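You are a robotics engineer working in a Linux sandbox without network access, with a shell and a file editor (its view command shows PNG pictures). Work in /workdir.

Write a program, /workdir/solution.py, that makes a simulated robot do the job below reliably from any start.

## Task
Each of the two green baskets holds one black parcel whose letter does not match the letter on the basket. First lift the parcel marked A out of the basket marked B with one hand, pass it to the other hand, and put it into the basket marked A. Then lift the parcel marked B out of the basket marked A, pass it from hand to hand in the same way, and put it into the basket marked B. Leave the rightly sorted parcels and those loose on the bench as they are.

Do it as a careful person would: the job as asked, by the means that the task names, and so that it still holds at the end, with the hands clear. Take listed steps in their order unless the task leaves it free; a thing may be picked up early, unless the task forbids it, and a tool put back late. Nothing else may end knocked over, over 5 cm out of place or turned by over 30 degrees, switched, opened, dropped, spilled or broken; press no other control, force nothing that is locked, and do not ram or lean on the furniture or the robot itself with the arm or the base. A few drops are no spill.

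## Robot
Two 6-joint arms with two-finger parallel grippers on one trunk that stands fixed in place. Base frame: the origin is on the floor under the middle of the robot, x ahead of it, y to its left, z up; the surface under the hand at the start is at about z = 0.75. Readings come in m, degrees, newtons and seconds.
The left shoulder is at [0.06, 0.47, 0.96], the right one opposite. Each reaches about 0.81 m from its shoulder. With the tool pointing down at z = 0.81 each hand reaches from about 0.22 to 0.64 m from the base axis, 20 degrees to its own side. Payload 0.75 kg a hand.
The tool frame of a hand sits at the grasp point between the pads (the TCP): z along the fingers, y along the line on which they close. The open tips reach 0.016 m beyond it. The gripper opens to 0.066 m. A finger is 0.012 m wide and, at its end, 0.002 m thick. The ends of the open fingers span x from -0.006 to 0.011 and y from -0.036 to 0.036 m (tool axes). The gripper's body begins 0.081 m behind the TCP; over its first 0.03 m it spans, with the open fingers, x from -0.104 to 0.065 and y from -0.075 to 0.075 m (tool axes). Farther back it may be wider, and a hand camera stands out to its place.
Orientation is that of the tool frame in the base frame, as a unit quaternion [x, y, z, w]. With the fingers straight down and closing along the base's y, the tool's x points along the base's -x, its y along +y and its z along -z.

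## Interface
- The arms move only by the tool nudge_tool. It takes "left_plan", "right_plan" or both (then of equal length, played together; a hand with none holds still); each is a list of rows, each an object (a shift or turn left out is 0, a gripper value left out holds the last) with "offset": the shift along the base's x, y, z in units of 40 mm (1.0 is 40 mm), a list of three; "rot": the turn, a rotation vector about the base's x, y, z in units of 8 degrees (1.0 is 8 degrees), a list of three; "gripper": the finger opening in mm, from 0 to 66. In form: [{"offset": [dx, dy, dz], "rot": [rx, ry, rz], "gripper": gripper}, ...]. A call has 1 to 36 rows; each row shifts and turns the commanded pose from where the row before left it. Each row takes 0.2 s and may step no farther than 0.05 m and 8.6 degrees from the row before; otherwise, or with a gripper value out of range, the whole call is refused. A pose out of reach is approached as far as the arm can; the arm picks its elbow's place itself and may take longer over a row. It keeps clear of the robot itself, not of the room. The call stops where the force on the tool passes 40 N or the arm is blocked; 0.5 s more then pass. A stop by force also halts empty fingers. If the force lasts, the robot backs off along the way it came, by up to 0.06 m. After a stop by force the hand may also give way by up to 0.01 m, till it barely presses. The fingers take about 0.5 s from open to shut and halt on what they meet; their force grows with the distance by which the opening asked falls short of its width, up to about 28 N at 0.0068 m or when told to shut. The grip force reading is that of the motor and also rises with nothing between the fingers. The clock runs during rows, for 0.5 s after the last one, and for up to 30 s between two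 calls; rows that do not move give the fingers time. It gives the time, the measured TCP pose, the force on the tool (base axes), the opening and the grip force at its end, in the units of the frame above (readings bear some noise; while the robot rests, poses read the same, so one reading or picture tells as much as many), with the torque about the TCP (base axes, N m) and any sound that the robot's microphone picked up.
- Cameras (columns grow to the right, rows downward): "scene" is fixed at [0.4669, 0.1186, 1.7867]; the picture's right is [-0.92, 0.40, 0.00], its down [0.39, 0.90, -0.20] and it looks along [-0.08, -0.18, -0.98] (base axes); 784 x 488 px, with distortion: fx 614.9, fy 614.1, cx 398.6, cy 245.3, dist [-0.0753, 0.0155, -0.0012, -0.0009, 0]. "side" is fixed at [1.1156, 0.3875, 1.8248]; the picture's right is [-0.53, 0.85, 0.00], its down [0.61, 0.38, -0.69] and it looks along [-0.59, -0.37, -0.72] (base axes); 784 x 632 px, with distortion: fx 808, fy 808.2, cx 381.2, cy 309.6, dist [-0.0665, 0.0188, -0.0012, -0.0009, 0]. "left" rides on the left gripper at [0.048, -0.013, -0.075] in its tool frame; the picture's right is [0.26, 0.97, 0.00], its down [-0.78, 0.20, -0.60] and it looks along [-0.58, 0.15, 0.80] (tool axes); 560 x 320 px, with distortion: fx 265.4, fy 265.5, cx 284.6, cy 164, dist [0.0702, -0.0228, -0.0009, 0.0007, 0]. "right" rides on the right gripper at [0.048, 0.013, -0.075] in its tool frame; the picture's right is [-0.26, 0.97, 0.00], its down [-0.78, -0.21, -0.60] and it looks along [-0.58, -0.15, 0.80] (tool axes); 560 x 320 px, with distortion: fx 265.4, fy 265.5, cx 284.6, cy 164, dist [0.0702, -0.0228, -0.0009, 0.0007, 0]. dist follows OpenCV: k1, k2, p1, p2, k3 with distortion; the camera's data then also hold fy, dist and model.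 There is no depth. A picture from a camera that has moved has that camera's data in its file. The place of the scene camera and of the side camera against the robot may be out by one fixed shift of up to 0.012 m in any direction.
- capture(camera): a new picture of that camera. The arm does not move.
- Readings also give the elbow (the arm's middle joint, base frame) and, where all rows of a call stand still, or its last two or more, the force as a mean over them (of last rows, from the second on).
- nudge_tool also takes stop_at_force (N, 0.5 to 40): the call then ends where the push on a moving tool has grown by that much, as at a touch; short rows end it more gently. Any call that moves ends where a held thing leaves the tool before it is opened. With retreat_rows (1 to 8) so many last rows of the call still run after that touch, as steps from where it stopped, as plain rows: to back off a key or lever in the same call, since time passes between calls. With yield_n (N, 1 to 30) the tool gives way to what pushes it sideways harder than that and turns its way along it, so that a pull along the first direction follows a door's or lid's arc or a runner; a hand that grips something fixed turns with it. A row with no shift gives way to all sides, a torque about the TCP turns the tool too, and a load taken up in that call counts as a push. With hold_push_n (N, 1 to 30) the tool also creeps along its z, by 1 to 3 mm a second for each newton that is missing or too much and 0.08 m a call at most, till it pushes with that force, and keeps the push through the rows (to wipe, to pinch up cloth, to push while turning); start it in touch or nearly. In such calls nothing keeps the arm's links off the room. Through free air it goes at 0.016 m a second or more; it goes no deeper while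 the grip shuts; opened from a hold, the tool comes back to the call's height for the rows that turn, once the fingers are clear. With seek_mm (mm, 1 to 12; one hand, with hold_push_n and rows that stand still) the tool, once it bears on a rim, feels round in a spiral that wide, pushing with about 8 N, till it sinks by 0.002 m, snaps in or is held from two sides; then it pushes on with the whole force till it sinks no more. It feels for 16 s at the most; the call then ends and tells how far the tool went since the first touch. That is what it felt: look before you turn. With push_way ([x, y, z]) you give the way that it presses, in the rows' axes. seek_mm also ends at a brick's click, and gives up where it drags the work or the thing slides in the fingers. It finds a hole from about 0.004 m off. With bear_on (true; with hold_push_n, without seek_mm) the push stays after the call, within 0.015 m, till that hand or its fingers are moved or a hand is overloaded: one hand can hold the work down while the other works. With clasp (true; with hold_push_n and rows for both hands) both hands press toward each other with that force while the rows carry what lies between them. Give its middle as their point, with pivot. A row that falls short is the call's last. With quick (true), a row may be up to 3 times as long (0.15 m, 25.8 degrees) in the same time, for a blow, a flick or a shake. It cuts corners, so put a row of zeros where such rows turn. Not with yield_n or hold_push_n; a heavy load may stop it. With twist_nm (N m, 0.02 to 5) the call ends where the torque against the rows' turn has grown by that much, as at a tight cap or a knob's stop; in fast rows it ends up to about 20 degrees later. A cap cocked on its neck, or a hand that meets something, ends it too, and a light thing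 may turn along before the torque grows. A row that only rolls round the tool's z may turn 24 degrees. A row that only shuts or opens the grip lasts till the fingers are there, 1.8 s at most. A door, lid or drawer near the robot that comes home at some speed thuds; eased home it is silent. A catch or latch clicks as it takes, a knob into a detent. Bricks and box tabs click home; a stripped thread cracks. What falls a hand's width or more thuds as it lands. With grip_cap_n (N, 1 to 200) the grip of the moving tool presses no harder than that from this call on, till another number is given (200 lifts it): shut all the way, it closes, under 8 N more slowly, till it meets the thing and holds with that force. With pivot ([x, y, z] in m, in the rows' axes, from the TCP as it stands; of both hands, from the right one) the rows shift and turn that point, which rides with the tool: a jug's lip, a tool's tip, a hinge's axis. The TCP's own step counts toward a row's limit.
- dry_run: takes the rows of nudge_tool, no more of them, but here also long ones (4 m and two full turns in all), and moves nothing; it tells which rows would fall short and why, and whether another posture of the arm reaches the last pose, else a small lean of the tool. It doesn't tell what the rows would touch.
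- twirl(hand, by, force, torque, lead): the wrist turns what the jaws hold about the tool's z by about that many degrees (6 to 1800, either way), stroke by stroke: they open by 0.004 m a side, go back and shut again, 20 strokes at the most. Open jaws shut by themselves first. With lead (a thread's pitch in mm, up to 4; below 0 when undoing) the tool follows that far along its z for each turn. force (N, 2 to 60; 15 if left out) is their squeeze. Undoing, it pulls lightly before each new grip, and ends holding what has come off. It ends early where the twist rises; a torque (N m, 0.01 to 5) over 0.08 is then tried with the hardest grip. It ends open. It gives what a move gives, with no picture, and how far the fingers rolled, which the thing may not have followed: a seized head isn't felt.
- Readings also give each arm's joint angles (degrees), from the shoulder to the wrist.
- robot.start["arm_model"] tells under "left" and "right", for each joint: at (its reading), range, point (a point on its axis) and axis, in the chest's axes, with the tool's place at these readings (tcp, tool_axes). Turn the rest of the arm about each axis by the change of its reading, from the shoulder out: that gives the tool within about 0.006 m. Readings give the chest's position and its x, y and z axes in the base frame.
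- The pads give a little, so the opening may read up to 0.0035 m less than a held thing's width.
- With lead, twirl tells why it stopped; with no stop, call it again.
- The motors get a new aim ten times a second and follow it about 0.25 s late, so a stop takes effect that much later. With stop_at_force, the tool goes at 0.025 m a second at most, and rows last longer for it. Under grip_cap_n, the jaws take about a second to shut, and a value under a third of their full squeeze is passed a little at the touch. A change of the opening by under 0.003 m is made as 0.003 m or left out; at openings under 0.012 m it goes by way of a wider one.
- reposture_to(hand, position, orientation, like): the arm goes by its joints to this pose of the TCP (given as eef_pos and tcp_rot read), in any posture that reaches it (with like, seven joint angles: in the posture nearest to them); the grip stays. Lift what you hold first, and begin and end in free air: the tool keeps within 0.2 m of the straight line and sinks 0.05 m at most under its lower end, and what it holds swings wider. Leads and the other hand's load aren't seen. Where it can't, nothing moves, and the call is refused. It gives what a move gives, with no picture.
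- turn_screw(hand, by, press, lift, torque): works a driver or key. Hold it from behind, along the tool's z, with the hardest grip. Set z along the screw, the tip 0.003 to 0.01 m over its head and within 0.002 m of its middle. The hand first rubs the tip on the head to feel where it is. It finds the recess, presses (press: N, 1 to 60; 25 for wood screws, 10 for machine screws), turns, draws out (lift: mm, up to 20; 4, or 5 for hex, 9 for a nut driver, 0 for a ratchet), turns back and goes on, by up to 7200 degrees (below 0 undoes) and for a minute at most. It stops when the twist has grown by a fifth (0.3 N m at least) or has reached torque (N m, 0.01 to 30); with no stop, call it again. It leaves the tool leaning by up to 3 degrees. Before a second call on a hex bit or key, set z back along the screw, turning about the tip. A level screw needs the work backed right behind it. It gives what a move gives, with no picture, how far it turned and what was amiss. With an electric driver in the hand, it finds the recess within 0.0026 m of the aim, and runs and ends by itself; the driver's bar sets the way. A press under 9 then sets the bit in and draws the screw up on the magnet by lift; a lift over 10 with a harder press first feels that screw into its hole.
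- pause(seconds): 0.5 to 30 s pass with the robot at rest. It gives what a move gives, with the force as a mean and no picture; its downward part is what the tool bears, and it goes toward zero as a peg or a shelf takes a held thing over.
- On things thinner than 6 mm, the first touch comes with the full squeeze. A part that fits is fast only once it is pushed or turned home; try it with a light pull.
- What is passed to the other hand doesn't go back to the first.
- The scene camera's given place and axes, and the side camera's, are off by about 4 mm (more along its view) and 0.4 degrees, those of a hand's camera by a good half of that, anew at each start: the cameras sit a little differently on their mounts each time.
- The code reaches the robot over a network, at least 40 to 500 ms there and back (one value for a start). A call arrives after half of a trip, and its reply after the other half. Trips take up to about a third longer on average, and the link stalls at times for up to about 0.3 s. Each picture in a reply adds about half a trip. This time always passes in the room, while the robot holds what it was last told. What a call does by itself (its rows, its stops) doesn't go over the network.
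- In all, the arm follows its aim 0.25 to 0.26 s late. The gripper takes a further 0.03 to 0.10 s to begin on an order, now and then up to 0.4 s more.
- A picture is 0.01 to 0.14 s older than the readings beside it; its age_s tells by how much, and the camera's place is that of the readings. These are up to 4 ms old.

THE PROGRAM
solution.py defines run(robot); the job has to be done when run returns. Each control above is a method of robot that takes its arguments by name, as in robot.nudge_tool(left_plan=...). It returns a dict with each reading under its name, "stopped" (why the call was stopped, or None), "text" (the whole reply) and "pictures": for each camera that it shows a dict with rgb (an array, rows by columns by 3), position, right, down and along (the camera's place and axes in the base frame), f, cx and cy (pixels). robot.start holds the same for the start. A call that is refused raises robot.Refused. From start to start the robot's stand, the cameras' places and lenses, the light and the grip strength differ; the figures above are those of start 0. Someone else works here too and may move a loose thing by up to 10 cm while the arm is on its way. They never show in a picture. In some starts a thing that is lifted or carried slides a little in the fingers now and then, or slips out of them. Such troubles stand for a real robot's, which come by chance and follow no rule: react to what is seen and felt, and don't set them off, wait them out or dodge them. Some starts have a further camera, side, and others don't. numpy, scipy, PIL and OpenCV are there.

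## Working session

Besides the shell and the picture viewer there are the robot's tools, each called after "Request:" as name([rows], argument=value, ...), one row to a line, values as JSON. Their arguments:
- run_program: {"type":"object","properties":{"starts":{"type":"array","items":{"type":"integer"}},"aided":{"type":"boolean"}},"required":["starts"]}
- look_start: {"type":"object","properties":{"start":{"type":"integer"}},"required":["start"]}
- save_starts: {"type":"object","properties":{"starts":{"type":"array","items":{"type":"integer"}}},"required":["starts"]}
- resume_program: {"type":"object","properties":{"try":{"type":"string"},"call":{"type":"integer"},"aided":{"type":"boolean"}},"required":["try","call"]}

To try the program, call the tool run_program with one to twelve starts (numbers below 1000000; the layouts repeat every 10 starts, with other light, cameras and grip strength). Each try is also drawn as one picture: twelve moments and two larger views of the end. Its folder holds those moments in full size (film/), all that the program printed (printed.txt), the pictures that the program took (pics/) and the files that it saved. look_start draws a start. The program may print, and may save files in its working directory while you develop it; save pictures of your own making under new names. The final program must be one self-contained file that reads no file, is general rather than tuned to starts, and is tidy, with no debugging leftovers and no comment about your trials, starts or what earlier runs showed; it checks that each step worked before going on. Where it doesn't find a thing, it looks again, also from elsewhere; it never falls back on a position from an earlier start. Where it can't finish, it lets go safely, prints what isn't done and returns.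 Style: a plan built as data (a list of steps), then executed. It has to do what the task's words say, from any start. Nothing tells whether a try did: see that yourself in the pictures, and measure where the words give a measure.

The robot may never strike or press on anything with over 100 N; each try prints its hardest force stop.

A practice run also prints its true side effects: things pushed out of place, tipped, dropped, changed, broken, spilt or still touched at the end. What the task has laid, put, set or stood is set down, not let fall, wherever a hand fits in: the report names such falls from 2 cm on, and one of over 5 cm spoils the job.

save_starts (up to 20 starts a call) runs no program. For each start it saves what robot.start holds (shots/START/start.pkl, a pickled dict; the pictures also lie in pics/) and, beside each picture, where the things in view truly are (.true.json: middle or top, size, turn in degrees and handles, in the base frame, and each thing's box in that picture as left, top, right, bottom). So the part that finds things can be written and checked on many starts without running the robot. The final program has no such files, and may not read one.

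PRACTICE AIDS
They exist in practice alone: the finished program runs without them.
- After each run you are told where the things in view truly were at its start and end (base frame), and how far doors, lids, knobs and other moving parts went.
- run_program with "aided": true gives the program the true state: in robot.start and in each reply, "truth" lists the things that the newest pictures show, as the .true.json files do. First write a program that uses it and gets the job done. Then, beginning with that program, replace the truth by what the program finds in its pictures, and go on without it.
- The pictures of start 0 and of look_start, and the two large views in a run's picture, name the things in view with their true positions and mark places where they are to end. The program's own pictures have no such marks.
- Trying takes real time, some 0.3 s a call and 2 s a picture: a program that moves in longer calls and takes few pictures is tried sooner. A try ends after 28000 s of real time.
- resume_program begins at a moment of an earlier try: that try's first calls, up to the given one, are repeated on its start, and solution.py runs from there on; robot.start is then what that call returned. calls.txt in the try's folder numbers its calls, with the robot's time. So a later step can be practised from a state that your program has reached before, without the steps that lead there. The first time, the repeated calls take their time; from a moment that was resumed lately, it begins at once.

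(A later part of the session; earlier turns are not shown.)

```bash
cd /workdir && cat parts/p3_vision.py
```

```text
# ---------------------------------------------------------------- pictures

CELL = 0.004
GRID = np.stack(np.meshgrid(np.arange(0.08, 0.9, CELL), np.arange(-0.66, 0.66, CELL), [0.0], indexing="ij"), -1)[:, :, 0]
PAPER_CELL = 0.0005
HOLE_STEPS = 15


def disc(diameter):
    return cv2.getStructuringElement(cv2.MORPH_ELLIPSE, (int(diameter) | 1,) * 2)


def opened(mask, diameter):
    return cv2.morphologyEx(mask.astype(np.uint8), cv2.MORPH_OPEN, disc(diameter), borderValue=0)


def closed(mask, diameter):
    return cv2.morphologyEx(mask.astype(np.uint8), cv2.MORPH_CLOSE, disc(diameter))


def blobs(mask):
    """The connected parts of a mask, largest first."""
    count, labels, stats, _ = cv2.connectedComponentsWithStats(mask.astype(np.uint8))
    return [labels == i for i in sorted(range(1, count), key=lambda i: -stats[i, cv2.CC_STAT_AREA])]


def colour_maps(rgb):
    """Per pixel: how green it is, how much like a parcel (black 1, white 0.5, green 0), and how bright."""
    image = cv2.GaussianBlur(rgb.astype(np.float32), (0, 0), 0.6)
    red, green, blue = image.transpose(2, 0, 1)
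    vivid = (green > 1.25 * red + 4) & (green > 1.25 * blue + 4)
    pale = ~vivid & (image.min(2) > 0.65 * image.max(2)) & (green > np.median(green))
    if pale.sum() > 200:
        cast = np.median(image[pale], 0)
        image *= cast.mean() / cast
    red, green, blue = image.transpose(2, 0, 1)
    excess = green - (red + blue) / 2
    level = np.median(green[vivid]) if vivid.sum() > 1000 else 0.7 * np.percentile(green, 85)
    full = np.median(excess[vivid]) if vivid.sum() > 1000 else level / 2
    greenness = ramp(excess / full, 0.12, 0.7) * ramp(excess / (green + 1), 0.05, 0.15)
    brightness = image.mean(2) / level
    return {"green": greenness, "bright": brightness,
            "parcel": (1 - greenness) * (1 - ramp(brightness, 0.45, 0.95) / 2)}


class View:
    """A picture and its camera. Pixels that may show the robot are not a number."""

    def __init__(self, picture, frame, robot_parts):
        self.frame, self.lens = frame, picture.get("dist", [0.0] * 5)
        self.focal = np.array([picture["f"], picture.get("fy", picture["f"])])
        self.centre = np.array([picture["cx"], picture["cy"]])
        self.maps = {name: image.astype(np.float32) for name, image in colour_maps(picture["rgb"]).items()}
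        hidden = self.cover(robot_parts, 15)
        for image in self.maps.values():
            image[hidden] = np.nan

    def cover(self, parts, brush=1):
        """The pixels that convex parts cover."""
        mask, shares = np.zeros(self.maps["green"].shape, np.uint8), np.linspace(0, 1, 6)[:, None, None, None]
        for part in parts:
            pixels = self.pixels((shares * part[:, None] + (1 - shares) * part).reshape(-1, 3))
            pixels = np.rint(pixels[~np.isnan(pixels[:, 0])]).astype(np.int32)
            if len(pixels):
                cv2.fillConvexPoly(mask, cv2.convexHull(pixels), 1)
        return cv2.dilate(mask, disc(brush)) > 0

    def eye(self):
        return self.frame.pose()[:3, 3]

    def pixels(self, points, state=None):
        pose = self.frame.pose(state)
        local = (points - pose[:3, 3]) @ pose[:3, :3]
        depth = np.where(local[..., 2] > 0.005, local[..., 2], np.nan)
        x, y = local[..., 0] / depth, local[..., 1] / depth
        k1, k2, p1, p2, k3 = self.lens
        squared = np.minimum(x * x + y * y, 2.0)
        radial = 1 + squared * (k1 + squared * (k2 + squared * k3))
        return self.centre + self.focal * np.stack([x * radial + 2 * p1 * x * y + p2 * (squared + 2 * x * x),
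                                                    y * radial + 2 * p2 * x * y + p1 * (squared + 2 * y * y)], -1)

    def pixel_size(self, points):
        return np.linalg.norm(points - self.eye(), axis=-1) / self.focal[0]

    def at(self, name, pixels, blur=0.0):
        image = cv2.GaussianBlur(self.maps[name], (int(3 * blur) | 1,) * 2, blur) if blur else self.maps[name]
        return cv2.remap(image, np.clip(np.nan_to_num(pixels, nan=-9), -9, 9999).astype(np.float32), None,
                         cv2.INTER_LINEAR, borderMode=cv2.BORDER_CONSTANT, borderValue=np.nan)

    def on(self, name, points):
        return self.at(name, self.pixels(points))


def best_rectangle(evidence, size, allowed):
    """Score and pose of the rectangle on GRID with most evidence inside it and least around it."""
    reach = int((np.hypot(*size[:2]) / 2 + 0.02) / CELL)
    offsets = np.dstack(np.mgrid[-reach:reach + 1, -reach:reach + 1]) * CELL
    best = -np.inf, np.eye(4)
    for angle in np.arange(-90, 90, 4) * DEG:
        distance = box_distance(offsets @ turn(UP * angle)[:2, :2], np.array(size[:2]) / 2, size[1] / 8)
        inside, around = distance < 0, (distance > 0.004) & (distance < 0.014)
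        kernel = (inside / inside.sum() - 0.5 * around / around.sum()).astype(np.float32)
        score = cv2.filter2D(np.nan_to_num(evidence).astype(np.float32), -1, kernel, borderType=cv2.BORDER_CONSTANT)
        cell = np.unravel_index(np.argmax(np.where(allowed, score, -np.inf)), score.shape)
        if score[cell] > best[0]:
            best = score[cell], rigid(GRID[cell], turn(UP * angle))
    return best


# ---------------------------------------------------------------- letters

def normalised_ink(ink, angle=0.0):
    """Ink with its shift, size and slant taken out, as a unit vector."""
    rows, columns = np.nonzero(ink)
    points, weights = np.c_[columns, rows], ink[rows, columns]
    values, axes = np.linalg.eigh(np.cov(points.T, aweights=weights))
    white = (points - np.average(points, 0, weights)) @ (axes / np.sqrt(values + 1e-6)) @ axes.T
    image = np.histogram2d(*(white @ turn(UP * angle)[:2, :2]).T, 40, [(-3, 3)] * 2, weights=weights)[0]
    image = cv2.GaussianBlur(image, (0, 0), 1.3) - cv2.GaussianBlur(image, (0, 0), 4)
    return unit(image.ravel())


def letter_templates():
    """Each letter in a few hands, at all turns."""
    arc = np.linspace(0, np.pi, 15)
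    bowl = np.c_[np.sin(arc) ** 0.8, (1 - np.cos(arc)) / 2]
    strokes = {"A": [[[(0, 1), (0.5, 0), (1, 1)], [(start, bar), (1 - start, bar)]]
                     for bar in (0.55, 0.68) for start in (0.05, 0.22)],
               "B": [[[(spine, 0), (spine, 1)], [(0, 0), *(bowl * (top - notch, waist) + (notch, 0))],
                      [*(bowl * (1 - notch, 1 - waist) + (notch, waist)), (0, 1)]]
                     for waist in (0.42, 0.52) for top in (0.75, 0.95) for spine in (0, 0.17) for notch in (0.15, 0.38)]}
    templates = {}
    for letter, shapes in strokes.items():
        inks = [cv2.polylines(np.zeros((80, 80), np.uint8), [np.int32(np.array(line) * 60 + 10) for line in shape],
                              False, 1, 4).astype(float) for shape in shapes]
        templates[letter] = np.array([normalised_ink(ink, angle) for ink in inks for angle in np.arange(0, 360, 8) * DEG])
    return templates


TEMPLATES = letter_templates()


def read_letter(view, origin, right, down):
    """Evidence for an A (below 0: for a B) on the paper within origin +- right +- down, and the paper's middle."""
    across, along = (np.linspace(-1, 1, int(2 * np.linalg.norm(side) / PAPER_CELL)) for side in (right, down))
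    points = origin + across[None, :, None] * right + along[:, None, None] * down
    bright, green = view.on("bright", points), view.on("green", points)
    pale = np.where(green < 0.3, bright, 0)
    papers = blobs(opened(closed(pale > max(0.7 * np.percentile(pale, 97), 0.7), 7), 15))
    if not papers or papers[0].sum() * PAPER_CELL ** 2 < 0.0004:
        return 0.0, None
    paper = np.zeros(pale.shape, np.uint8)
    cv2.fillConvexPoly(paper, cv2.convexHull(cv2.findNonZero(papers[0].astype(np.uint8))), 1)
    middle, grain = points[paper > 0].mean(0), view.pixel_size(origin)
    if np.isnan(bright[cv2.dilate(paper, disc(7)) > 0]).any():
        return 0.0, middle
    bright = np.nan_to_num(bright)
    blank = cv2.morphologyEx(bright, cv2.MORPH_CLOSE, disc(19))
    ink = (1 - bright / np.maximum(blank, 0.1)) * cv2.erode(paper, disc(3 + 4 * grain / PAPER_CELL))
    strokes = blobs(closed(ink > max(0.3 * ink.max(), 0.04), 5))
    if not strokes or strokes[0].sum() < 60:
        return 0.0, middle
    seen = normalised_ink(np.maximum(ink, 0) * strokes[0])
    like_a, like_b = ((TEMPLATES[letter] @ seen).max() for letter in "AB")
    facing = abs(unit(np.cross(right, down)) @ unit(origin - view.eye()))
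    return (like_a - like_b) * ramp(max(like_a, like_b), 0.5, 0.7) * min(1, 0.001 * facing / grain), middle


# ---------------------------------------------------------------- what the pictures tell

class Outline:
    """The visible part of a body's outline in a view, and how it shifts with the estimate."""

    def __init__(self, world, view, body):
        self.view, self.body, eye, state = view, body, view.eye(), world.belief.mean
        self.map, self.held = "green" if body in world.baskets else "parcel", body.parent in world.arms
        weights, normals = body.outline(eye)
        points = weights @ body.vertices()
        seen = ~np.isnan(view.on(self.map, points[None])[0]) & ~world.screened(body, eye, points)
        weights, normals, points = weights[seen], normals[seen], points[seen]
        self.pixels, self.grain = view.pixels(points), view.pixel_size(points)
        along = unit(view.pixels(points + 1e-4 * np.cross(normals, unit(points - eye))) - self.pixels)
        self.normals = along[:, ::-1] * (1, -1)
        self.normals *= np.sign(np.sum(self.normals * (view.pixels(points + 1e-4 * normals) - self.pixels), 1))[:, None]
        self.jacobian = np.zeros((len(points), 2, len(state)))
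        for slot in set(body.depends_on() + view.frame.depends_on()) if len(points) else ():
            if world.belief.cov[slot, slot] > 0:
                nudged = state + 1e-5 * (np.arange(len(state)) == slot)
                self.jacobian[:, :, slot] = (view.pixels(weights @ body.vertices(nudged), nudged) - self.pixels) / 1e-5
        self.across = np.einsum("ni,nis->ns", self.normals, self.jacobian)

    def contrast(self, changes, width):
        """For each change of the estimate: how much the picture falls off across the outline."""
        pixels = self.pixels + np.moveaxis(self.jacobian @ changes.T, 2, 0)
        inner, outer = (self.view.at(self.map, pixels + side * width * self.normals, width / 2) for side in (-1, 1))
        return np.nansum(inner - outer, 1) / self.body.SAMPLES

    def edges(self, reach):
        """Distance (pixels) from each point to the strongest edge nearby, and that edge's strength."""
        step = np.maximum(0.5, 0.0005 / self.grain)[:, None]
        offsets = np.arange(-reach - 20, reach + 7) * step
        pixels = self.pixels[:, None] + offsets[..., None] * self.normals[:, None]
        profile = self.view.at(self.map, pixels)
        blank, profile = np.isnan(profile), np.nan_to_num(profile, nan=1.0)
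        if self.map == "parcel":
            solid = grey_opening(1 - np.nan_to_num(self.view.at("green", pixels)), (1, HOLE_STEPS))
            profile = maximum_filter1d(np.minimum(profile, solid), 7, axis=1, origin=-3)
        windows = sliding_window_view(np.where(blank, np.nan, profile)[:, 14:], 13, axis=1)
        fall = windows @ np.sign(np.arange(6, -7, -1)) / 6
        judged = ~np.isnan(fall[:, reach])
        if self.held:
            against_green = windows[..., 9:].mean(-1) < 0.2
            fall, judged = fall * against_green, judged & against_green.any(1)
        fall, rows = np.nan_to_num(fall), np.arange(len(fall))
        best = np.argmax(fall * np.exp(-0.4 * np.linspace(-1, 1, 2 * reach + 1) ** 2), axis=1)
        return offsets[rows, best + 20], np.where(judged, fall[rows, best], np.nan)


class World:
    """The model of the bench, refined by each picture."""

    RESTING = spread_of((6, 6, 0.5), (0.5, 0.5, 6))
    TUMBLED = spread_of(5, (8, 6, 6))
    PUSHED = spread_of((14, 14, 0), (0, 0, 5))
    SLIDE, SWING = spread_of((1.5, 0.2, 1.5), (0.3, 1, 0.3)), 5 * DEG
    MISJUDGED = (0.005, 0.005, 0.003, 0.001)

    def __init__(self, start):
        self.belief = Belief()
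        self.bench = Frame(self.belief, None, rigid(UP * BENCH_HEIGHT), spread_of((0, 0, 8), 0))
        self.arms = [Arm(self.belief, name, start) for name in HANDS]
        self.baskets, self.parcels, self.cameras = [], [], {}
        for name, picture in start["pictures"].items():
            axes = turn(turn_of(np.transpose([picture["right"], picture["down"], picture["along"]])))
            pose, arm = rigid(picture["position"], axes), dict(zip(HANDS, self.arms)).get(name)
            if arm:
                self.cameras[name] = arm.camera = Frame(self.belief, arm, inverse(arm.base) @ pose, spread_of(1.5, 0.3))
            else:
                self.cameras[name] = Frame(self.belief, None, pose, spread_of(7, 0.4))

    def view(self, name, picture):
        parts = [arm.parts()[:2] if arm.name == name else arm.parts() for arm in self.arms]
        return View(picture, self.cameras[name], parts[0] + parts[1])

    def floor(self):
        return self.bench.pose()[2, 3] + Basket.FLOOR

    def basket_of(self, parcel):
        return next((basket for basket in self.baskets if basket.contains(parcel.middle())), None)

    def resting(self):
        return [parcel for parcel in self.parcels if parcel.parent is self.bench]

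    def behind_wall(self, basket, eye, points):
        """Which points in a basket are seen through its wall."""
        share = (basket.top() - eye[2]) / np.minimum(points[..., 2:] - eye[2], -1e-6)
        return (share[..., 0] < 1) & (basket.outside(eye + share * (points - eye)) > -0.003)

    def screened(self, body, eye, points):
        """Which points of a body's outline are hidden by something, or have the like of it behind them."""
        screened = np.zeros(len(points), bool)
        for other in self.parcels + (self.baskets if body in self.baskets else []):
            if other is not body and not (body in self.baskets and other in self.resting()):
                screened |= other.in_line(eye, points, 0.003)
        if body in self.resting() and self.basket_of(body):
            screened |= self.behind_wall(self.basket_of(body), eye, points)
        return screened

    def outlines(self, view, bodies):
        return [outline for outline in (Outline(self, view, body) for body in bodies) if len(outline.pixels) >= 6]

    def align(self, outlines):
        """Shift the estimate, within its uncertainty, to where the outlines roughly meet the picture's edges."""
        values, axes = np.linalg.eigh(self.belief.cov)
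        root = axes * np.sqrt(np.maximum(values, 0))
        across = np.vstack([outline.across for outline in outlines]) @ root
        modes = np.linalg.svd(across, full_matrices=False)[2][:6] @ root.T
        middle, spread = np.zeros(len(modes)), np.eye(len(modes)) * 1.5
        for width in (10, 8, 6, 5, 4, 3):
            draws = RANDOM.multivariate_normal(middle, spread, 400)
            score = 40 * sum(outline.contrast(draws @ modes, width) for outline in outlines) - np.sum(draws ** 2, 1) / 2
            elite = draws[np.argsort(-score)[:25]]
            middle, spread = elite.mean(0), np.cov(elite.T) + 0.1 * spread
        self.belief.mean = self.belief.mean + middle @ modes

    def fit(self, view, bodies):
        """Refine the estimate by the bodies' outlines; gives for each body in view the share of it that matches."""
        belief, prior = self.belief, self.belief.mean.copy()
        outlines, matches, cov = self.outlines(view, bodies), {}, self.belief.cov
        if outlines:
            self.align(outlines)
        for reach, tolerance in ((24, 5), (16, 3), (10, 2), (8, 1.5)):
            information, pull = np.zeros_like(belief.cov), np.zeros_like(prior)
            for outline in self.outlines(view, bodies):
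                offsets, strength = outline.edges(reach)
                noise = np.hypot(0.7, 0.001 / outline.grain)
                weights = np.nan_to_num(ramp(strength, 0.2, 0.55)) / (1 + (offsets / noise / tolerance) ** 2)
                weighted = outline.across.T * weights / noise ** 2 * 12 / outline.body.SAMPLES
                information += weighted @ outline.across
                pull += weighted @ (offsets + outline.across @ (belief.mean - prior))
                measured = ~np.isnan(strength)
                if measured.sum() >= 16:
                    matches[outline.body] = np.mean(((strength > 0.2) & (np.abs(offsets) < 3 * noise))[measured])
            cov = np.linalg.solve(np.eye(len(prior)) + belief.cov @ information, belief.cov)
            belief.mean = prior + cov @ pull
        belief.cov = (cov + cov.T) / 2
        return matches

    def find_baskets(self, view):
        """Set up the two baskets from a view of the whole bench; False if it doesn't show two."""
        evidence = view.on("green", GRID + UP * (BENCH_HEIGHT + Basket.SIZE[2])) - 0.4
        allowed, poses = np.ones(evidence.shape, bool), []
        for _ in range(2):
            score, pose = best_rectangle(evidence, Basket.SIZE, allowed)
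            if score < 0.2:
                return False
            allowed &= box_distance(apply(inverse(pose), GRID)[..., :2], np.array(Basket.SIZE[:2]) * 0.9, 0) > 0
            poses.append(pose)
        self.baskets = [Basket(self.belief, self.bench, pose, spread_of((12, 12, 0), (0, 0, 3)), Basket.SIZE)
                        for pose in poses]
        self.fit(view, self.baskets)
        return True

    def unexplained(self, view, known):
        """The plane at parcel height, how parcel-like it looks, and where that can't be told or is a known parcel."""
        plane, eye = GRID + UP * (self.floor() + 0.025), view.eye()
        seen = view.on("parcel", plane)
        for basket in self.baskets:
            seen[(basket.outside(plane) < 0.02) & self.behind_wall(basket, eye, plane)] = np.nan
        taken = np.zeros(seen.shape, bool)
        for parcel in known:
            taken |= parcel.in_line(eye, plane.reshape(-1, 3), 0.002).reshape(seen.shape)
        return plane, seen, taken

    def discover(self, view):
        """Add the parcels in the baskets that the view shows whole; gives the places of those that it cuts off."""
        plane, seen, taken = self.unexplained(view, self.parcels)
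        within = np.min([basket.outside(plane) for basket in self.baskets], 0) < 0.004
        bright = view.on("bright", plane + 0.012 * UP)
        label = opened(closed((bright > 1.1) & (seen > 0.4), 3), 5) > 0
        solid = opened(closed(opened((seen > 0.42) & within & ~taken, 3), 3), 7)
        cut, known = [], len(self.parcels)
        for blob in blobs(solid):
            labels = blobs(label & blob) or [blob]
            nearest = np.argmin([cv2.distanceTransform(np.uint8(~one), cv2.DIST_L2, 3) for one in labels], 0)
            for part in (blob & (nearest == index) for index in range(len(labels))):
                if part.sum() * CELL ** 2 < 0.0012 or np.mean((bright[part] < 1) & (seen[part] > 0.5)) < 0.25:
                    continue
                if np.isnan(seen[(cv2.dilate(part.astype(np.uint8), disc(3)) > 0) & within]).sum() > 6:
                    cut.append(plane[part].mean(0))
                    continue
                middle, size, angle = cv2.minAreaRect(plane[part][:, :2].astype(np.float32))
                pose = rigid((*middle, Basket.FLOOR), turn(UP * (angle + 90 * (size[0] < size[1])) * DEG))
                self.parcels.append(Parcel(self.belief, self.bench, pose, self.RESTING, (max(size), min(size), 0.04)))
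        for parcel in self.parcels[known:]:
            self.fit(view, [parcel])
        return cut

    def allow_for_slide(self, parcel, share=1.0):
        """Widen the estimate of a held parcel, most of all by a turn about the line through the pads."""
        pads = inverse(parcel.local())[:3, 3]
        swing = np.r_[np.cross(pads, (0, 1, 0)), 0, 1, 0] * self.SWING * share
        self.belief.cov[np.ix_(parcel.slots, parcel.slots)] += np.outer(swing, swing)
        self.belief.loosen(parcel.slots, self.SLIDE * share)

    def memory(self):
        return (self.belief.mean.copy(), self.belief.cov.copy(),
                [(parcel, parcel.parent, parcel.base, parcel.nominal) for parcel in self.parcels])

    def recall(self, memory):
        self.belief.mean, self.belief.cov = memory[0].copy(), memory[1].copy()
        for parcel, *values in memory[2]:
            parcel.parent, parcel.base, parcel.nominal = values

    def update(self, view):
        """Refine everything by a view. What matches badly gets a second fit, as moved, slid or misjudged."""
        prior, bodies = self.memory(), self.baskets + self.parcels
        matches = self.fit(view, bodies)
        for body in self.parcels if view.frame.parent else bodies:
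            if matches.get(body, 1) >= 0.8:
                continue
            fitted = self.memory()
            place = self.seek(view, body) if body in self.resting() and self.filled(view, body) < 0.7 else None
            self.recall(prior)
            if body in self.parcels:
                self.belief.loosen(body.shape_slots, self.MISJUDGED)
            if place is not None:
                body.attach(self.bench, place, self.RESTING)
            elif body.parent is self.bench:
                self.belief.loosen(body.slots, self.PUSHED)
            else:
                self.allow_for_slide(body, 4)
            loosened, second = self.memory(), self.fit(view, bodies)
            if second.get(body, 0) > max(matches.get(body, 0) + 0.12, 0.6):
                prior, matches = loosened, second
            else:
                self.recall(fitted)
        return matches

    def filled(self, view, parcel):
        """The share of a resting parcel's place that isn't bare basket in the view (1 if the view can't tell)."""
        points, basket = apply(parcel.pose(), Parcel.BULK * parcel.size()), self.basket_of(parcel)
        green = view.on("green", points[None])[0]
        green = green[~np.isnan(green) & ~(self.behind_wall(basket, view.eye(), points) if basket else np.False_)]
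        return 1 - green.mean() if len(green) > 10 else 1.0

    def seek(self, view, parcel):
        """The pose on a floor nearby in which a parcel best fills a place that no other explains, or None."""
        plane, seen, taken = self.unexplained(view, [other for other in self.parcels if other is not parcel])
        outside = np.min([basket.outside(plane) for basket in self.baskets], 0)
        evidence = np.where(taken | (outside > 0.004), -0.1, np.minimum(seen, 0.6) / 0.6 - 0.4)
        allowed = (outside < -0.01) & (np.linalg.norm(plane - parcel.middle(), axis=-1) < 0.13)
        score, pose = best_rectangle(evidence, parcel.size(), allowed)
        return rigid(UP * Basket.FLOOR) @ pose if score > 0.2 else None

    def read_letters(self, view):
        eye = view.eye()
        for parcel in self.resting():
            pose, size = parcel.pose(), parcel.size()
            top = pose[:3, 3] + UP * size[2]
            parcel.looks_like_a += read_letter(view, top, pose[:3, 0] * size[0] / 2, -pose[:3, 1] * (size[1] / 2 + 0.002))[0]
        for basket in self.baskets:
            pose, size = basket.pose(), basket.size()
            for axis, sign in itertools.product((0, 1), (1, -1)):
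                out = sign * pose[:3, axis]
                origin = pose[:3, 3] + out * (size[axis] / 2 - Basket.RIM - 0.008) + UP * 0.68 * size[2]
                down = -(UP * size[2] + out * Basket.TAPER) * 0.36
                if unit(eye - origin) @ (0.2 * UP - out) > 0.2 and not self.behind_wall(basket, eye, origin[None] - 0.01 * out):
                    evidence, card = read_letter(view, origin, np.cross(out, UP) * (size[1 - axis] / 2 - 0.04), down)
                    basket.looks_like_a += evidence
                    if card is not None and abs(evidence) >= basket.card[0]:
                        basket.card = abs(evidence), card


class Search:
    """Gathers from several views where in or on the baskets a lost parcel is, however it lies."""

    STEP = 0.005

    def __init__(self, world, parcel):
        self.world, self.parcel, self.views = world, parcel, 0
        corners = np.vstack([basket.vertices() for basket in world.baskets])
        self.low = corners.min(0)
        ticks = (np.arange(low, high, self.STEP) for low, high in zip(self.low, corners.max(0) + 0.06 * UP))
        self.cells = np.stack(np.meshgrid(*ticks, indexing="ij"), -1)
        self.votes = np.zeros(self.cells.shape[:3])

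    def add(self, view):
        """Vote for the cells that show something unexplained, and against those that show bare basket."""
        world, parcel = self.world, self.parcel
        world.parcels.remove(parcel)
        world.update(view)
        telling = (view.cover([basket.vertices() for basket in world.baskets])
                   & ~view.cover([other.vertices() for other in world.parcels], 5))
        world.parcels.append(parcel)
        green = view.maps["green"]
        view.maps["vote"] = (1 - green) * telling - 2 * green
        votes = np.nan_to_num(view.on("vote", self.cells.reshape(len(self.cells), -1, 3))).reshape(self.votes.shape)
        for basket in world.baskets:
            votes[(basket.outside(self.cells) < 0.01) & world.behind_wall(basket, view.eye(), self.cells)] = 0
        self.votes, self.views = self.votes + votes, self.views + 1

    def evidence(self):
        """The mean vote of each cell, and -2 within walls and other parcels."""
        world, heights = self.world, self.cells[..., 2]
        solid = np.min([basket.outside(self.cells) for basket in world.baskets], 0) > 0.003
        solid &= heights < world.baskets[0].top() - 0.012
        for other in world.resting():
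            if other is not self.parcel:
                solid |= other.distance(self.cells) < -0.005
        return np.where(solid, -2, self.votes / self.views)

    def likeliest(self):
        """The likeliest place; in doubt a low one near where the parcel last was."""
        way = np.linalg.norm(self.cells - self.parcel.middle(), axis=-1)
        score = uniform_filter(self.evidence(), (7, 7, 5), mode="constant", cval=-2) - 0.5 * way
        return self.cells[np.unravel_index(np.argmax(score), score.shape)]

    def settle(self):
        """Lay the parcel into the pose that fits the votes best; False if none fits well."""
        parcel, evidence, near, found = self.parcel, self.evidence(), self.likeliest(), []
        for size in (parcel.size(), parcel.size()[[0, 2, 1]]):
            def poses(trials):
                rotation = about(2, trials[:, 3]) @ about(1, trials[:, 4] ** 3) @ about(0, trials[:, 5] ** 3)
                return rigid(trials[:, :3], rotation) @ rigid(-UP * size / 2)

            def cost(trials):
                points = apply(poses(trials), Parcel.BULK * size)
                votes = map_coordinates(evidence, np.moveaxis(points - self.low, -1, 0) / self.STEP, order=1, cval=-2)
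                raised = ramp(points[..., 2].min(1) - self.world.floor(), 0.003, 0.015)
                return np.abs(trials[:, 4:] ** 3) @ (0.1, 0.1) + 0.04 * raised - votes.mean(1)

            reach = np.array([0.04, 0.04, 0.03, 2, 1.16, 0.93])
            best, price = minimise(cost, np.r_[near, 0, 0, 0] - reach, np.r_[near, 0, 0, 0] + reach, 12000)
            found.append((price, poses(best[None])[0], size))
        price, pose, size = min(found, key=lambda one: one[0])
        if price < -0.12:
            parcel.attach(self.world.bench, inverse(self.world.bench.pose()) @ pose, World.TUMBLED)
            parcel.nominal = parcel.nominal + np.r_[size - parcel.size(), 0]
            self.world.belief.loosen(parcel.shape_slots, (0, 0.002, 0.002, 0))
        self.score = -price
        return price < -0.12
```

```bash
cd /workdir && cat parts/p4_plan.py
```

```text
# ---------------------------------------------------------------- choosing poses

BETWEEN_HANDS = 42 * DEG
CARRY_GAP = 0.035


def hand_points():
    """Points on a shut hand, and how each shifts with the opening."""
    points, shifts = [], []
    for part, side in zip(hand_parts(0.0), (0.5, -0.5, 0, 0, 0)):
        edges = {tuple(sorted(pair)) for face in ConvexHull(part).simplices for pair in itertools.combinations(face, 2)}
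        along = np.vstack([part] + [np.linspace(part[i], part[j], 2 + int(np.linalg.norm(part[i] - part[j]) / 0.008))
                                    for i, j in sorted(edges)])
        along = along[np.unique(np.round(along / 0.011), axis=0, return_index=True)[1]]
        points.append(along[along[:, 2] > -0.12])
        shifts.append(np.tile((0, side, 0), (len(points[-1]), 1)))
    return np.vstack(points), np.vstack(shifts)


HAND_POINTS, HAND_SHIFTS = hand_points()


def tightness(gap):
    """Near 0 for a gap of 15 mm, 1.6 at a touch, and rising with the overlap."""
    return np.logaddexp(0, (0.004 - gap) / 0.003)


def grip_pose(along, height, pitch, roll=0.0, skew=0.0):
    """A hand in a parcel's frame, its x toward the parcel's x; it leans that way by pitch."""
    rotation = about(2, skew) @ about(0, roll) @ about(1, pitch) @ np.diag([1.0, -1.0, -1.0])
    return rigid(np.stack(np.broadcast_arrays(along, 0.0, height), -1), rotation)


def grip_numbers(grip):
    """The along, height and pitch of a hand's pose in a parcel's frame."""
    return grip[0, 3], grip[2, 3], np.arctan2(-grip[0, 2], -grip[2, 2])


def grip_offset(parcel):
    """How far from its middle each of two hands takes a parcel."""
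    length = parcel.size()[0]
    return length / 2 - np.clip((length - 0.066) / 2, 0.012, 0.021)


def shifted(pose, offset):
    return rigid(offset) @ pose


class Planner:
    """Searches the model for poses with room around them and within reach."""

    def __init__(self, world):
        self.world = world

    def crowding(self, points, parcel, basket, wide_berth=None):
        """How tight each set of points lies among the walls and the parcels other than the given one."""
        low = points[..., 2] < self.world.baskets[0].top() + 0.025
        near, gaps = points[low], []
        for one in [basket] if basket else self.world.baskets:
            aside, above = -one.outside(near) if basket else one.outside(near) - one.RIM, near[:, 2] - one.top()
            gaps.append(np.hypot(np.maximum(aside, 0), np.maximum(above, 0)) + np.minimum(np.maximum(aside, above), 0))
            if one.card[1] is not None:
                gaps[-1] = np.minimum(gaps[-1], one.card_distance(near))
        for other in self.world.resting():
            if other is not parcel and self.world.basket_of(other) is basket:
                gaps.append(other.distance(near) - 0.002 - 0.006 * (other is wide_berth))
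        table = np.ones((len(gaps),) + low.shape)
        table[:, low] = gaps
        return tightness(table.min(2)).sum(0)

    def hand_cost(self, arm, poses, openings, parcel, basket):
        points = apply(poses, HAND_POINTS + HAND_SHIFTS * np.reshape(openings, (-1, 1, 1)))
        above_floor = points[..., 2].min(1) - self.world.floor()
        return (self.crowding(points, parcel, basket) + 0.5 * tightness(above_floor + 0.002)
                + 2 * tightness(arm.margin(poses) + 0.008))

    def carry_lift(self, parcel, pose):
        """The way up that takes a parcel from a pose to where it clears the rims."""
        lowest = apply(pose @ inverse(parcel.pose()), parcel.vertices())[:, 2].min()
        return UP * (max(basket.top() for basket in self.world.baskets) + CARRY_GAP - lowest)

    def viewpoint(self, arm, point, way, distance):
        """A pose from which the hand's camera sees a point from that distance, along about that way."""
        mount, natural = arm.camera.local(), heading(point - arm.shoulder)
        sight = mount[:3, :3] @ unit(np.array([0, -0.3, 1]))

        def poses(trials):
            rotation = turn(trials * (1, 1, 0)) @ about(2, natural + trials[:, 2]) @ DOWN
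            return rigid(point - rotation @ (distance * sight + mount[:3, 3]), rotation)

        def cost(trials):
            pose = poses(trials)
            return (4 * np.sum((pose[:, :3, :3] @ sight - unit(way)) ** 2, 1) + trials ** 2 @ (0.7, 0.7, 0.05)
                    + tightness(arm.margin(pose)) + tightness(pose[:, 2, 3] - self.world.baskets[0].top() - 0.05))

        return poses(minimise(cost, (-0.6, -0.6, -2), (0.6, 0.6, 2), 600)[0][None])[0]

    def grasp(self, arm, parcel, shunned):
        """Cost, pose in the parcel's frame and opening of the best grip near one end of a resting parcel."""
        (_, width, height), offset, pose = parcel.size(), grip_offset(parcel), parcel.pose()
        basket, level, found = self.world.basket_of(parcel), max(0.024, height - 0.017), []
        for end in (0, np.pi):
            def grips(trials):
                return rigid(rotation=about(2, end)) @ grip_pose(*trials[:, :5].T)

            def cost(trials):
                along, up, pitch, roll, skew, opening = trials.T
                poses = pose @ grips(trials)
                beside = (opening - width - 0.002 - 0.025 * np.abs(roll) - 0.03 * np.abs(skew)) / 2
                again = sum(np.linalg.norm(poses[:, :3, 3] - place, axis=1) < 0.015 for place in shunned)
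                return (self.hand_cost(arm, poses, opening, parcel, basket) + tightness(beside) + again
                        + ((along + offset) / 0.02) ** 2 + 0.5 * ((up - level) / 0.01) ** 2
                        + 0.3 * ((pitch + 0.15) / 0.3) ** 2 + 0.5 * (roll / 0.2) ** 2 + 0.5 * (skew / 0.15) ** 2)

            best, price = minimise(cost, (-offset - 0.008, 0.018, -0.6, -0.4, -0.25, min(width + 0.006, FULL_OPENING)),
                                   (min(offset - 0.045, -offset + 0.025), max(height, 0.026), 0.3, 0.4, 0.25, FULL_OPENING),
                                   1000)
            found.append((price, grips(best[None])[0], best[5]))
        return min(found, key=lambda one: one[0])

    def second_grip(self, parcel):
        """The other hand's pose, in the frame of a held parcel, at its free end."""
        pitch = np.clip(grip_numbers(inverse(parcel.local()))[2] + BETWEEN_HANDS, 20 * DEG, 65 * DEG)
        return grip_pose(grip_offset(parcel), max(parcel.size()[2] - 0.011, 0.023), pitch)

    def meeting(self, parcel, receiver, source):
        """The pose of a held parcel for the pass: low over the basket that it came from, in reach of both hands."""
        giver, centre = parcel.parent, source.middle()
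        toward = heading(receiver.shoulder - giver.shoulder)
        height = source.top() + CARRY_GAP + 0.01

        def poses(trials):
            return rigid(np.c_[trials[:, :2], np.full(len(trials), height)],
                         about(2, toward + trials[:, 2]) @ about(1, trials[:, 3]))

        def cost(trials):
            pose = poses(trials)
            behind = apply(pose, np.array([(0.03, 0, -0.11)]))
            clutter = sum(tightness(other.distance(behind)[:, 0] / 3 - 0.01) for other in self.world.resting())
            return (0.05 * clutter + 3 * tightness(giver.margin(pose @ inverse(parcel.local())) - 0.005)
                    + 3 * tightness(receiver.margin(pose @ self.second_grip(parcel)) - 0.005)
                    + 0.2 * tightness(-source.outside(pose[:, :3, 3]) - 0.06) + trials[:, 2:] ** 2 @ (2, 4)
                    + 2 * np.linalg.norm(pose[:, :3, 3] - receiver.shoulder, axis=1))

        best = minimise(cost, (*(centre[:2] - 0.2), -0.4, -0.25), (*(centre[:2] + 0.2), 0.4, 0.25), 1000)[0]
        return poses(best[None])[0]

    def landing(self, parcel, numbers, rest=0.0):
        """Poses of a held parcel and its hand while it is laid down.

        numbers holds x, y, heading, roll and the angle by which the parcel's free end hangs lower at first. That end
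        touches down, and the parcel then turns in the jaws till it lies flat; rest is the share still to be turned.
        """
        x, y, angle, roll, dip = np.transpose(numbers)
        (length, width, _), (along, height, pitch) = parcel.size(), grip_numbers(inverse(parcel.local()))
        edge, dip = rigid((-np.copysign(length / 2, along), 0, 0)), -np.sign(along) * dip
        flat = rigid(np.stack([x, y, self.world.floor() + np.abs(np.sin(roll)) * width / 2], -1),
                     about(2, angle) @ about(0, roll))
        pose = flat @ edge @ rigid(rotation=about(1, dip * rest)) @ inverse(edge)
        return pose, pose @ grip_pose(along, height, pitch + dip * (1 - rest))

    def place(self, parcel, basket, opening, shunned, next_parcel, near=None):
        """The numbers for landing, and their cost, of the best free place on a basket's floor."""
        arm, size, centre = parcel.parent, parcel.size(), basket.middle()
        grid = np.array(list(itertools.product(np.linspace(-0.5, 0.5, 7), (-0.5, 0, 0.5), (0.1, 0.9))))
        shell = grid[np.abs(grid[:, :2]).max(1) == 0.5] * size
        pitch = abs(grip_numbers(inverse(parcel.local()))[2])

        def cost(trials):
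            (flat, hand), (dipped, _) = self.landing(parcel, trials), self.landing(parcel, trials, 1.0)
            points = np.concatenate([apply(flat, shell), apply(dipped, shell)], 1)
            again = sum(np.linalg.norm(trials[:, :2] - place[:2], axis=1) < 0.04 for place in shunned)
            return (0.6 * self.crowding(points, parcel, basket, next_parcel) + again
                    + self.hand_cost(arm, hand, opening, parcel, basket)
                    + 0.4 * (trials[:, 3] / 0.2) ** 2 + 0.5 * trials[:, 4] ** 2)

        natural = heading(arm.pose()[:3, 0]) if near is None else near[2]
        return minimise(cost, (*(centre[:2] - 0.14), natural - np.pi, -0.25, 0),
                        (*(centre[:2] + 0.14), natural + np.pi, 0.25, min(pitch + 0.1, 0.8)), 6000, near)
```

```bash
cd /workdir && cat parts/p5_job.py
```

```text
# ---------------------------------------------------------------- the job

class Transfer:
    """One parcel's way from the wrong basket to the right one."""

    def __init__(self, parcel, source, target):
        self.parcel, self.source, self.target = parcel, source, target
        self.receiver, self.lost, self.done = None, False, False
        self.bad_grips, self.bad_places = [], []


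class Job:
    """The steps of the plan. Each raises Trouble unless it has seen or felt that it worked."""

    HELD = spread_of((3, 0.7, 3), (1.5, 3, 1.5))
    NUDGED = spread_of((2, 2, 0), (0, 0, 1))

    def __init__(self, robot):
        self.robot, self.world = robot, World(robot.start)
        self.arms, self.planner = self.world.arms, Planner(self.world)
        self.mover, self.transfers = Mover(robot, self.arms), {}

    # -- small acts

    def picture(self, camera):
        return self.world.view(camera, self.robot.capture(camera=camera)["pictures"][camera])

    def look(self, camera):
        return self.world.update(self.picture(camera))

    def fixed_cameras(self):
        return [name for name in ("scene", "side") if name in self.world.cameras]

    def nearer(self, point):
        return min(self.arms, key=lambda arm: np.linalg.norm(arm.shoulder - point))

    def other(self, arm):
        return self.arms[1 - self.arms.index(arm)]

    def park(self, *arms):
        """Raise the hands clear of the rims and take them out to their own sides."""
        goals = {}
        for arm in arms:
            pose, goal = arm.pose(), rigid((arm.shoulder[0] + 0.3, arm.shoulder[1], BENCH_HEIGHT + 0.27), DOWN)
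            if np.linalg.norm(pose[:3, 3] - goal[:3, 3]) > 0.05:
                goals[arm] = [shifted(pose, UP * max(BENCH_HEIGHT + 0.17 - pose[2, 3], 0)), goal]
        if goals:
            self.mover.move(goals, step=0.04, within=0.05)

    def look_at(self, arm, point, way, distance=0.27):
        self.park(self.other(arm))
        self.mover.move({arm: [self.planner.viewpoint(arm, point, way, distance)]}, within=0.02)
        return self.picture(arm.name)

    def holds(self, arm, parcel):
        return 0.6 * min(parcel.size()) < arm.opening < min(parcel.size()[1] + 0.014, FULL_OPENING - 0.002)

    def check_hold(self, parcel):
        if not self.holds(parcel.parent, parcel):
            raise Trouble("the parcel has left the fingers")

    def carry(self, parcel, poses, **how):
        self.mover.move({parcel.parent: poses}, **how)
        self.check_hold(parcel)
        self.world.allow_for_slide(parcel)

    def take(self, arm, parcel):
        """Shut the fingers on a parcel, which then rides with this hand, squared up by its jaws."""
        self.mover.grip(arm, 0)
        if not self.holds(arm, parcel):
            self.mover.grip(arm, FULL_OPENING)
            return False
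        grip = inverse(parcel.pose()) @ arm.pose()
        grip = rigid(rotation=about(2, np.pi * (grip[0, 0] < 0))) @ grip
        parcel.attach(arm, inverse(grip_pose(*grip_numbers(grip))), self.HELD)
        return True

    def look_at_held(self, parcel, arm):
        self.check_hold(parcel)
        return self.look(arm.name).get(parcel, 0.0)

    def allow_for_nudges(self):
        for body in self.world.baskets + self.world.resting():
            self.world.belief.loosen(body.slots, self.NUDGED)

    def creep(self, arm, goal):
        """Go to a pose in short stages; False as soon as something holds the hand back."""
        start = arm.pose()
        stages = int(np.linalg.norm(goal[:3, 3] - start[:3, 3]) / 0.016) + 1
        for share in np.arange(1, stages + 1) / stages:
            stage = shifted(goal, (start[:3, 3] - goal[:3, 3]) * (1 - share))
            self.mover.move({arm: [stage]}, step=0.008, within=np.inf)
            if abs((arm.pose()[:3, 3] - stage[:3, 3]) @ goal[:3, 2]) > 0.008:
                self.mover.relax(arm)
                return False
        return True

    # -- finding things

    def study(self, basket, point, distance):
        """Look at a point in a basket from over the basket's middle, and read and add what shows."""
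        arm = self.nearer(basket.middle())
        over = basket.middle() + 0.03 * unit(arm.shoulder - basket.middle()) + UP * 0.2
        view = self.look_at(arm, point, point - over, distance)
        self.world.update(view)
        self.world.discover(view)
        self.world.read_letters(view)

    def contents(self, basket):
        return [parcel for parcel in self.world.resting() if self.world.basket_of(parcel) is basket]

    def survey(self):
        """Find the baskets and their parcels, read all letters and tell which two parcels are misplaced."""
        self.park(*self.arms)
        for arm in self.arms:
            self.mover.grip(arm, FULL_OPENING)
        for camera in self.fixed_cameras():
            view = self.picture(camera)
            if self.world.baskets or self.world.find_baskets(view):
                break
        else:
            raise Trouble("the two baskets are not in view")
        cut_off = self.world.discover(view)
        self.world.read_letters(view)
        for basket in self.world.baskets:
            for point in [point for point in cut_off if basket.contains(point)]:
                self.study(basket, point, 0.3)
            for parcel in self.contents(basket):
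                self.study(basket, parcel.middle(), 0.26)
            for point in basket.walls():
                if abs(basket.looks_like_a) < 0.4:
                    self.study(basket, point if basket.card[1] is None else basket.card[1], 0.25)
            for parcel in self.contents(basket):
                if abs(parcel.looks_like_a) < 0.25:
                    self.study(basket, parcel.middle(), 0.2)
        marked_b, marked_a = sorted(self.world.baskets, key=lambda basket: basket.looks_like_a)
        if marked_a.looks_like_a - marked_b.looks_like_a < 0.3:
            raise Trouble("the baskets' letters can't be read")
        for letter, source, target in (("A", marked_b, marked_a), ("B", marked_a, marked_b)):
            parcel = max(self.contents(source), key=lambda one: one.evidence(letter), default=None)
            if not parcel or parcel.evidence(letter) < 0.1:
                raise Trouble(f"no misplaced parcel marked {letter} is in view")
            self.transfers[letter] = Transfer(parcel, source, target)

    def find_again(self, transfer):
        """Seek a parcel that has fallen or been moved: from the fixed cameras, then from over each basket."""
        parcel, world = transfer.parcel, self.world
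        self.park(*self.arms)
        views = [lambda camera=camera: self.picture(camera) for camera in self.fixed_cameras()]
        views += [lambda basket=basket, point=point: self.look_at(
            self.nearer(basket.middle()), (point + basket.middle()) / 2 - 0.04 * UP, point - basket.middle() - 0.5 * UP, 0.3)
            for basket in (transfer.source, transfer.target) for point in basket.walls()]
        self.allow_for_nudges()
        if not any(world.retrieve(view(), parcel) for view in views):
            raise Trouble("the parcel can't be found")
        arm = self.nearer(parcel.middle())
        for slant in (0.45 * parcel.pose()[:3, 0], -0.45 * parcel.pose()[:3, 0]):
            world.update(self.look_at(arm, parcel.middle(), slant - UP, 0.23))
        transfer.lost = False

    # -- the steps for one parcel

    def lift_out(self, letter):
        transfer = self.transfers[letter]
        parcel = transfer.parcel
        if parcel.parent in self.arms:
            return
        if transfer.lost:
            self.find_again(transfer)
        arm = self.nearer(parcel.middle())
        self.park(self.other(arm))
        for _ in range(4):
            planned_for = parcel.pose()
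            cost, grip, opening = self.planner.grasp(arm, parcel, transfer.bad_grips)
            if cost > 12:
                transfer.lost = True
                raise Trouble("there is no room to grip the parcel")
            if self.line_up(arm, transfer, grip, opening, planned_for):
                break
        else:
            raise Trouble("the parcel keeps moving")
        goal = parcel.pose() @ grip
        reached = self.creep(arm, goal)
        self.allow_for_nudges()
        if not (reached and self.take(arm, parcel)):
            transfer.bad_grips.append(goal[:3, 3])
            raise Trouble("the fingers did not get round the parcel")
        self.carry(parcel, [shifted(arm.pose(), self.planner.carry_lift(parcel, parcel.pose()))], step=0.015)

    def line_up(self, arm, transfer, grip, opening, planned_for):
        """Bring the fingers just over their grip, watching the parcel; False if it has been moved meanwhile."""
        parcel = transfer.parcel
        self.mover.grip(arm, opening)
        over = shifted(parcel.pose() @ grip, UP * 0.14)
        self.mover.move({arm: [shifted(arm.pose(), UP * max(over[2, 3] - 0.02 - arm.pose()[2, 3], 0)), over]})
        for gap in (0.035, 0.008):
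            goal = parcel.pose() @ grip
            way = unit(UP - goal[:3, 1] * goal[2, 1])
            rise = parcel.vertices()[:, 2].max() + gap + 0.016 - goal[2, 3]
            self.mover.move({arm: [shifted(goal, way * rise)]}, step=0.012, within=0.004)
            if self.look(arm.name).get(parcel, 1.0) < 0.6:
                transfer.lost = True
                raise Trouble("the parcel is not where it was")
            change = inverse(planned_for) @ parcel.pose()
            if np.linalg.norm(change[:3, 3]) > 0.012 or change[0, 0] < np.cos(10 * DEG):
                return False
        return True

    def hand_over(self, letter):
        transfer = self.transfers[letter]
        parcel, giver = transfer.parcel, transfer.parcel.parent
        if giver is transfer.receiver:
            return
        receiver = self.other(giver)
        self.mover.grip(receiver, FULL_OPENING)
        meeting = self.planner.meeting(parcel, receiver, transfer.source)
        self.carry(parcel, [meeting @ inverse(parcel.local())], step=0.02, within=0.008)
        self.look("scene")
        for back in (0.11, 0.065, 0.04):
            self.mover.move({receiver: [parcel.pose() @ self.planner.second_grip(parcel) @ rigid((0, 0, -back))]},
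                            within=0.005)
            self.look_at_held(parcel, receiver)
        if not (self.creep(receiver, parcel.pose() @ self.planner.second_grip(parcel)) and self.take(receiver, parcel)):
            self.mover.move({receiver: [receiver.pose() @ rigid((0, 0, -0.08))]})
            raise Trouble("the second hand did not get hold of the parcel")
        self.mover.grip(giver, FULL_OPENING)
        self.mover.move({giver: [shifted(giver.pose(), 0.015 * UP - 0.06 * parcel.pose()[:3, 0])]}, step=0.015, within=0.03)
        self.check_hold(parcel)
        transfer.receiver = receiver

    def set_down(self, letter, basket=None):
        transfer = self.transfers[letter]
        parcel, basket, planner = transfer.parcel, basket or transfer.target, self.planner
        arm, numbers = parcel.parent, None
        opening = min(arm.opening + 0.011, FULL_OPENING)
        waiting = next((one.parcel for one in self.transfers.values() if one is not transfer and not one.done), None)
        for lowered in (0.0, 0.05):
            numbers, cost = planner.place(parcel, basket, opening, transfer.bad_places, waiting, numbers)
            dipped, hand = planner.landing(parcel, numbers, 1.0)
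            self.carry(parcel, [shifted(hand, planner.carry_lift(parcel, dipped) - UP * lowered)], step=0.02, within=0.006)
            self.park(self.other(arm))
            self.look_at_held(parcel, arm)
            self.look("scene")
        numbers, cost = planner.place(parcel, basket, opening, transfer.bad_places, waiting, numbers)
        arc = [planner.landing(parcel, numbers, rest)[1] for rest in (1.0, 0.75, 0.5, 0.25, 0.0)]
        self.carry(parcel, [shifted(arc[0], UP * 0.02)], step=0.012, within=0.004)
        self.carry(parcel, arc + [shifted(arc[-1], -UP * 0.004)], step=0.006, within=np.inf)
        short = arm.pose()[2, 3] - arc[-1][2, 3]
        if 0.002 < short < 0.02:
            self.carry(parcel, [shifted(arc[-1], -UP * 0.002)], step=0.006, within=np.inf)
            short = arm.pose()[2, 3] - arc[-1][2, 3]
        self.mover.relax(arm)
        self.allow_for_nudges()
        if short > 0.014:
            transfer.bad_places.append(numbers)
            raise Trouble("something is in the way of setting the parcel down")
        self.mover.grip(arm, opening)
        parcel.attach(self.world.bench, rigid((*numbers[:2], Basket.FLOOR), about(2, numbers[2])), self.world.RESTING)
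        self.mover.move({arm: [shifted(arm.pose(), UP * 0.06)]}, step=0.01, within=0.03)

    def confirm(self, letter):
        """See, with the hands out of the way, that the parcel lies in its basket."""
        transfer = self.transfers[letter]
        self.park(*self.arms)
        if self.look("scene").get(transfer.parcel, 0.0) < 0.6:
            self.find_again(transfer)
        if self.world.basket_of(transfer.parcel) is not transfer.target:
            raise Trouble("the parcel does not lie in its basket")
        transfer.done = True

    # -- when a step fails

    def recover(self, letter):
        """Make the hands safe for another go; True if the parcel is still held."""
        transfer = self.transfers[letter]
        parcel, holder = transfer.parcel, transfer.parcel.parent
        if holder in self.arms and self.holds(holder, parcel):
            if self.other(holder).opening < FULL_OPENING - 0.005:
                self.mover.grip(self.other(holder), FULL_OPENING)
            self.carry(parcel, [shifted(holder.pose(), np.maximum(self.planner.carry_lift(parcel, parcel.pose()), 0))])
            return True
        if holder in self.arms:
            parcel.attach(self.world.bench, rigid((*parcel.middle()[:2], Basket.FLOOR)), self.world.TUMBLED)
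            transfer.lost = True
        self.park(*self.arms)
        for arm in self.arms:
            self.mover.grip(arm, FULL_OPENING)
        return False

    def let_go(self):
        """Lay down whatever is still held in the basket nearest to its hand, and clear the hands."""
        for letter, transfer in self.transfers.items():
            for _ in range(3):
                holder = transfer.parcel.parent
                try:
                    if holder in self.arms and self.recover(letter):
                        self.set_down(letter, min(self.world.baskets,
                                                  key=lambda basket: np.linalg.norm(basket.middle() - holder.shoulder)))
                except Trouble as trouble:
                    print(f"Laying down parcel {letter}: {trouble}")
        self.park(*self.arms)


PLAN = [("survey",)] + [(step, letter) for letter in "AB" for step in ("lift_out", "hand_over", "set_down", "confirm")]
MOST_SETBACKS = 14


def execute(job, plan):
    """Work through the plan; gives the steps that are left undone."""
    index, setbacks, upset = 0, 0, False
    while index < len(plan) and setbacks <= MOST_SETBACKS:
        letter = plan[index][1:]
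        try:
            if upset and letter and not job.recover(*letter):
                index = plan.index(("lift_out", *letter))
            getattr(job, plan[index][0])(*letter)
            index, upset = index + 1, False
        except Trouble as trouble:
            print(f"{' '.join(plan[index])}: {trouble}")
            setbacks, upset = setbacks + 1, True
    return plan[index:]


def run(robot):
    job = Job(robot)
    undone = execute(job, PLAN)
    job.let_go()
    print("Not done: " + ", ".join(map(" ".join, undone)) if undone else "Both parcels lie in their baskets.")
```

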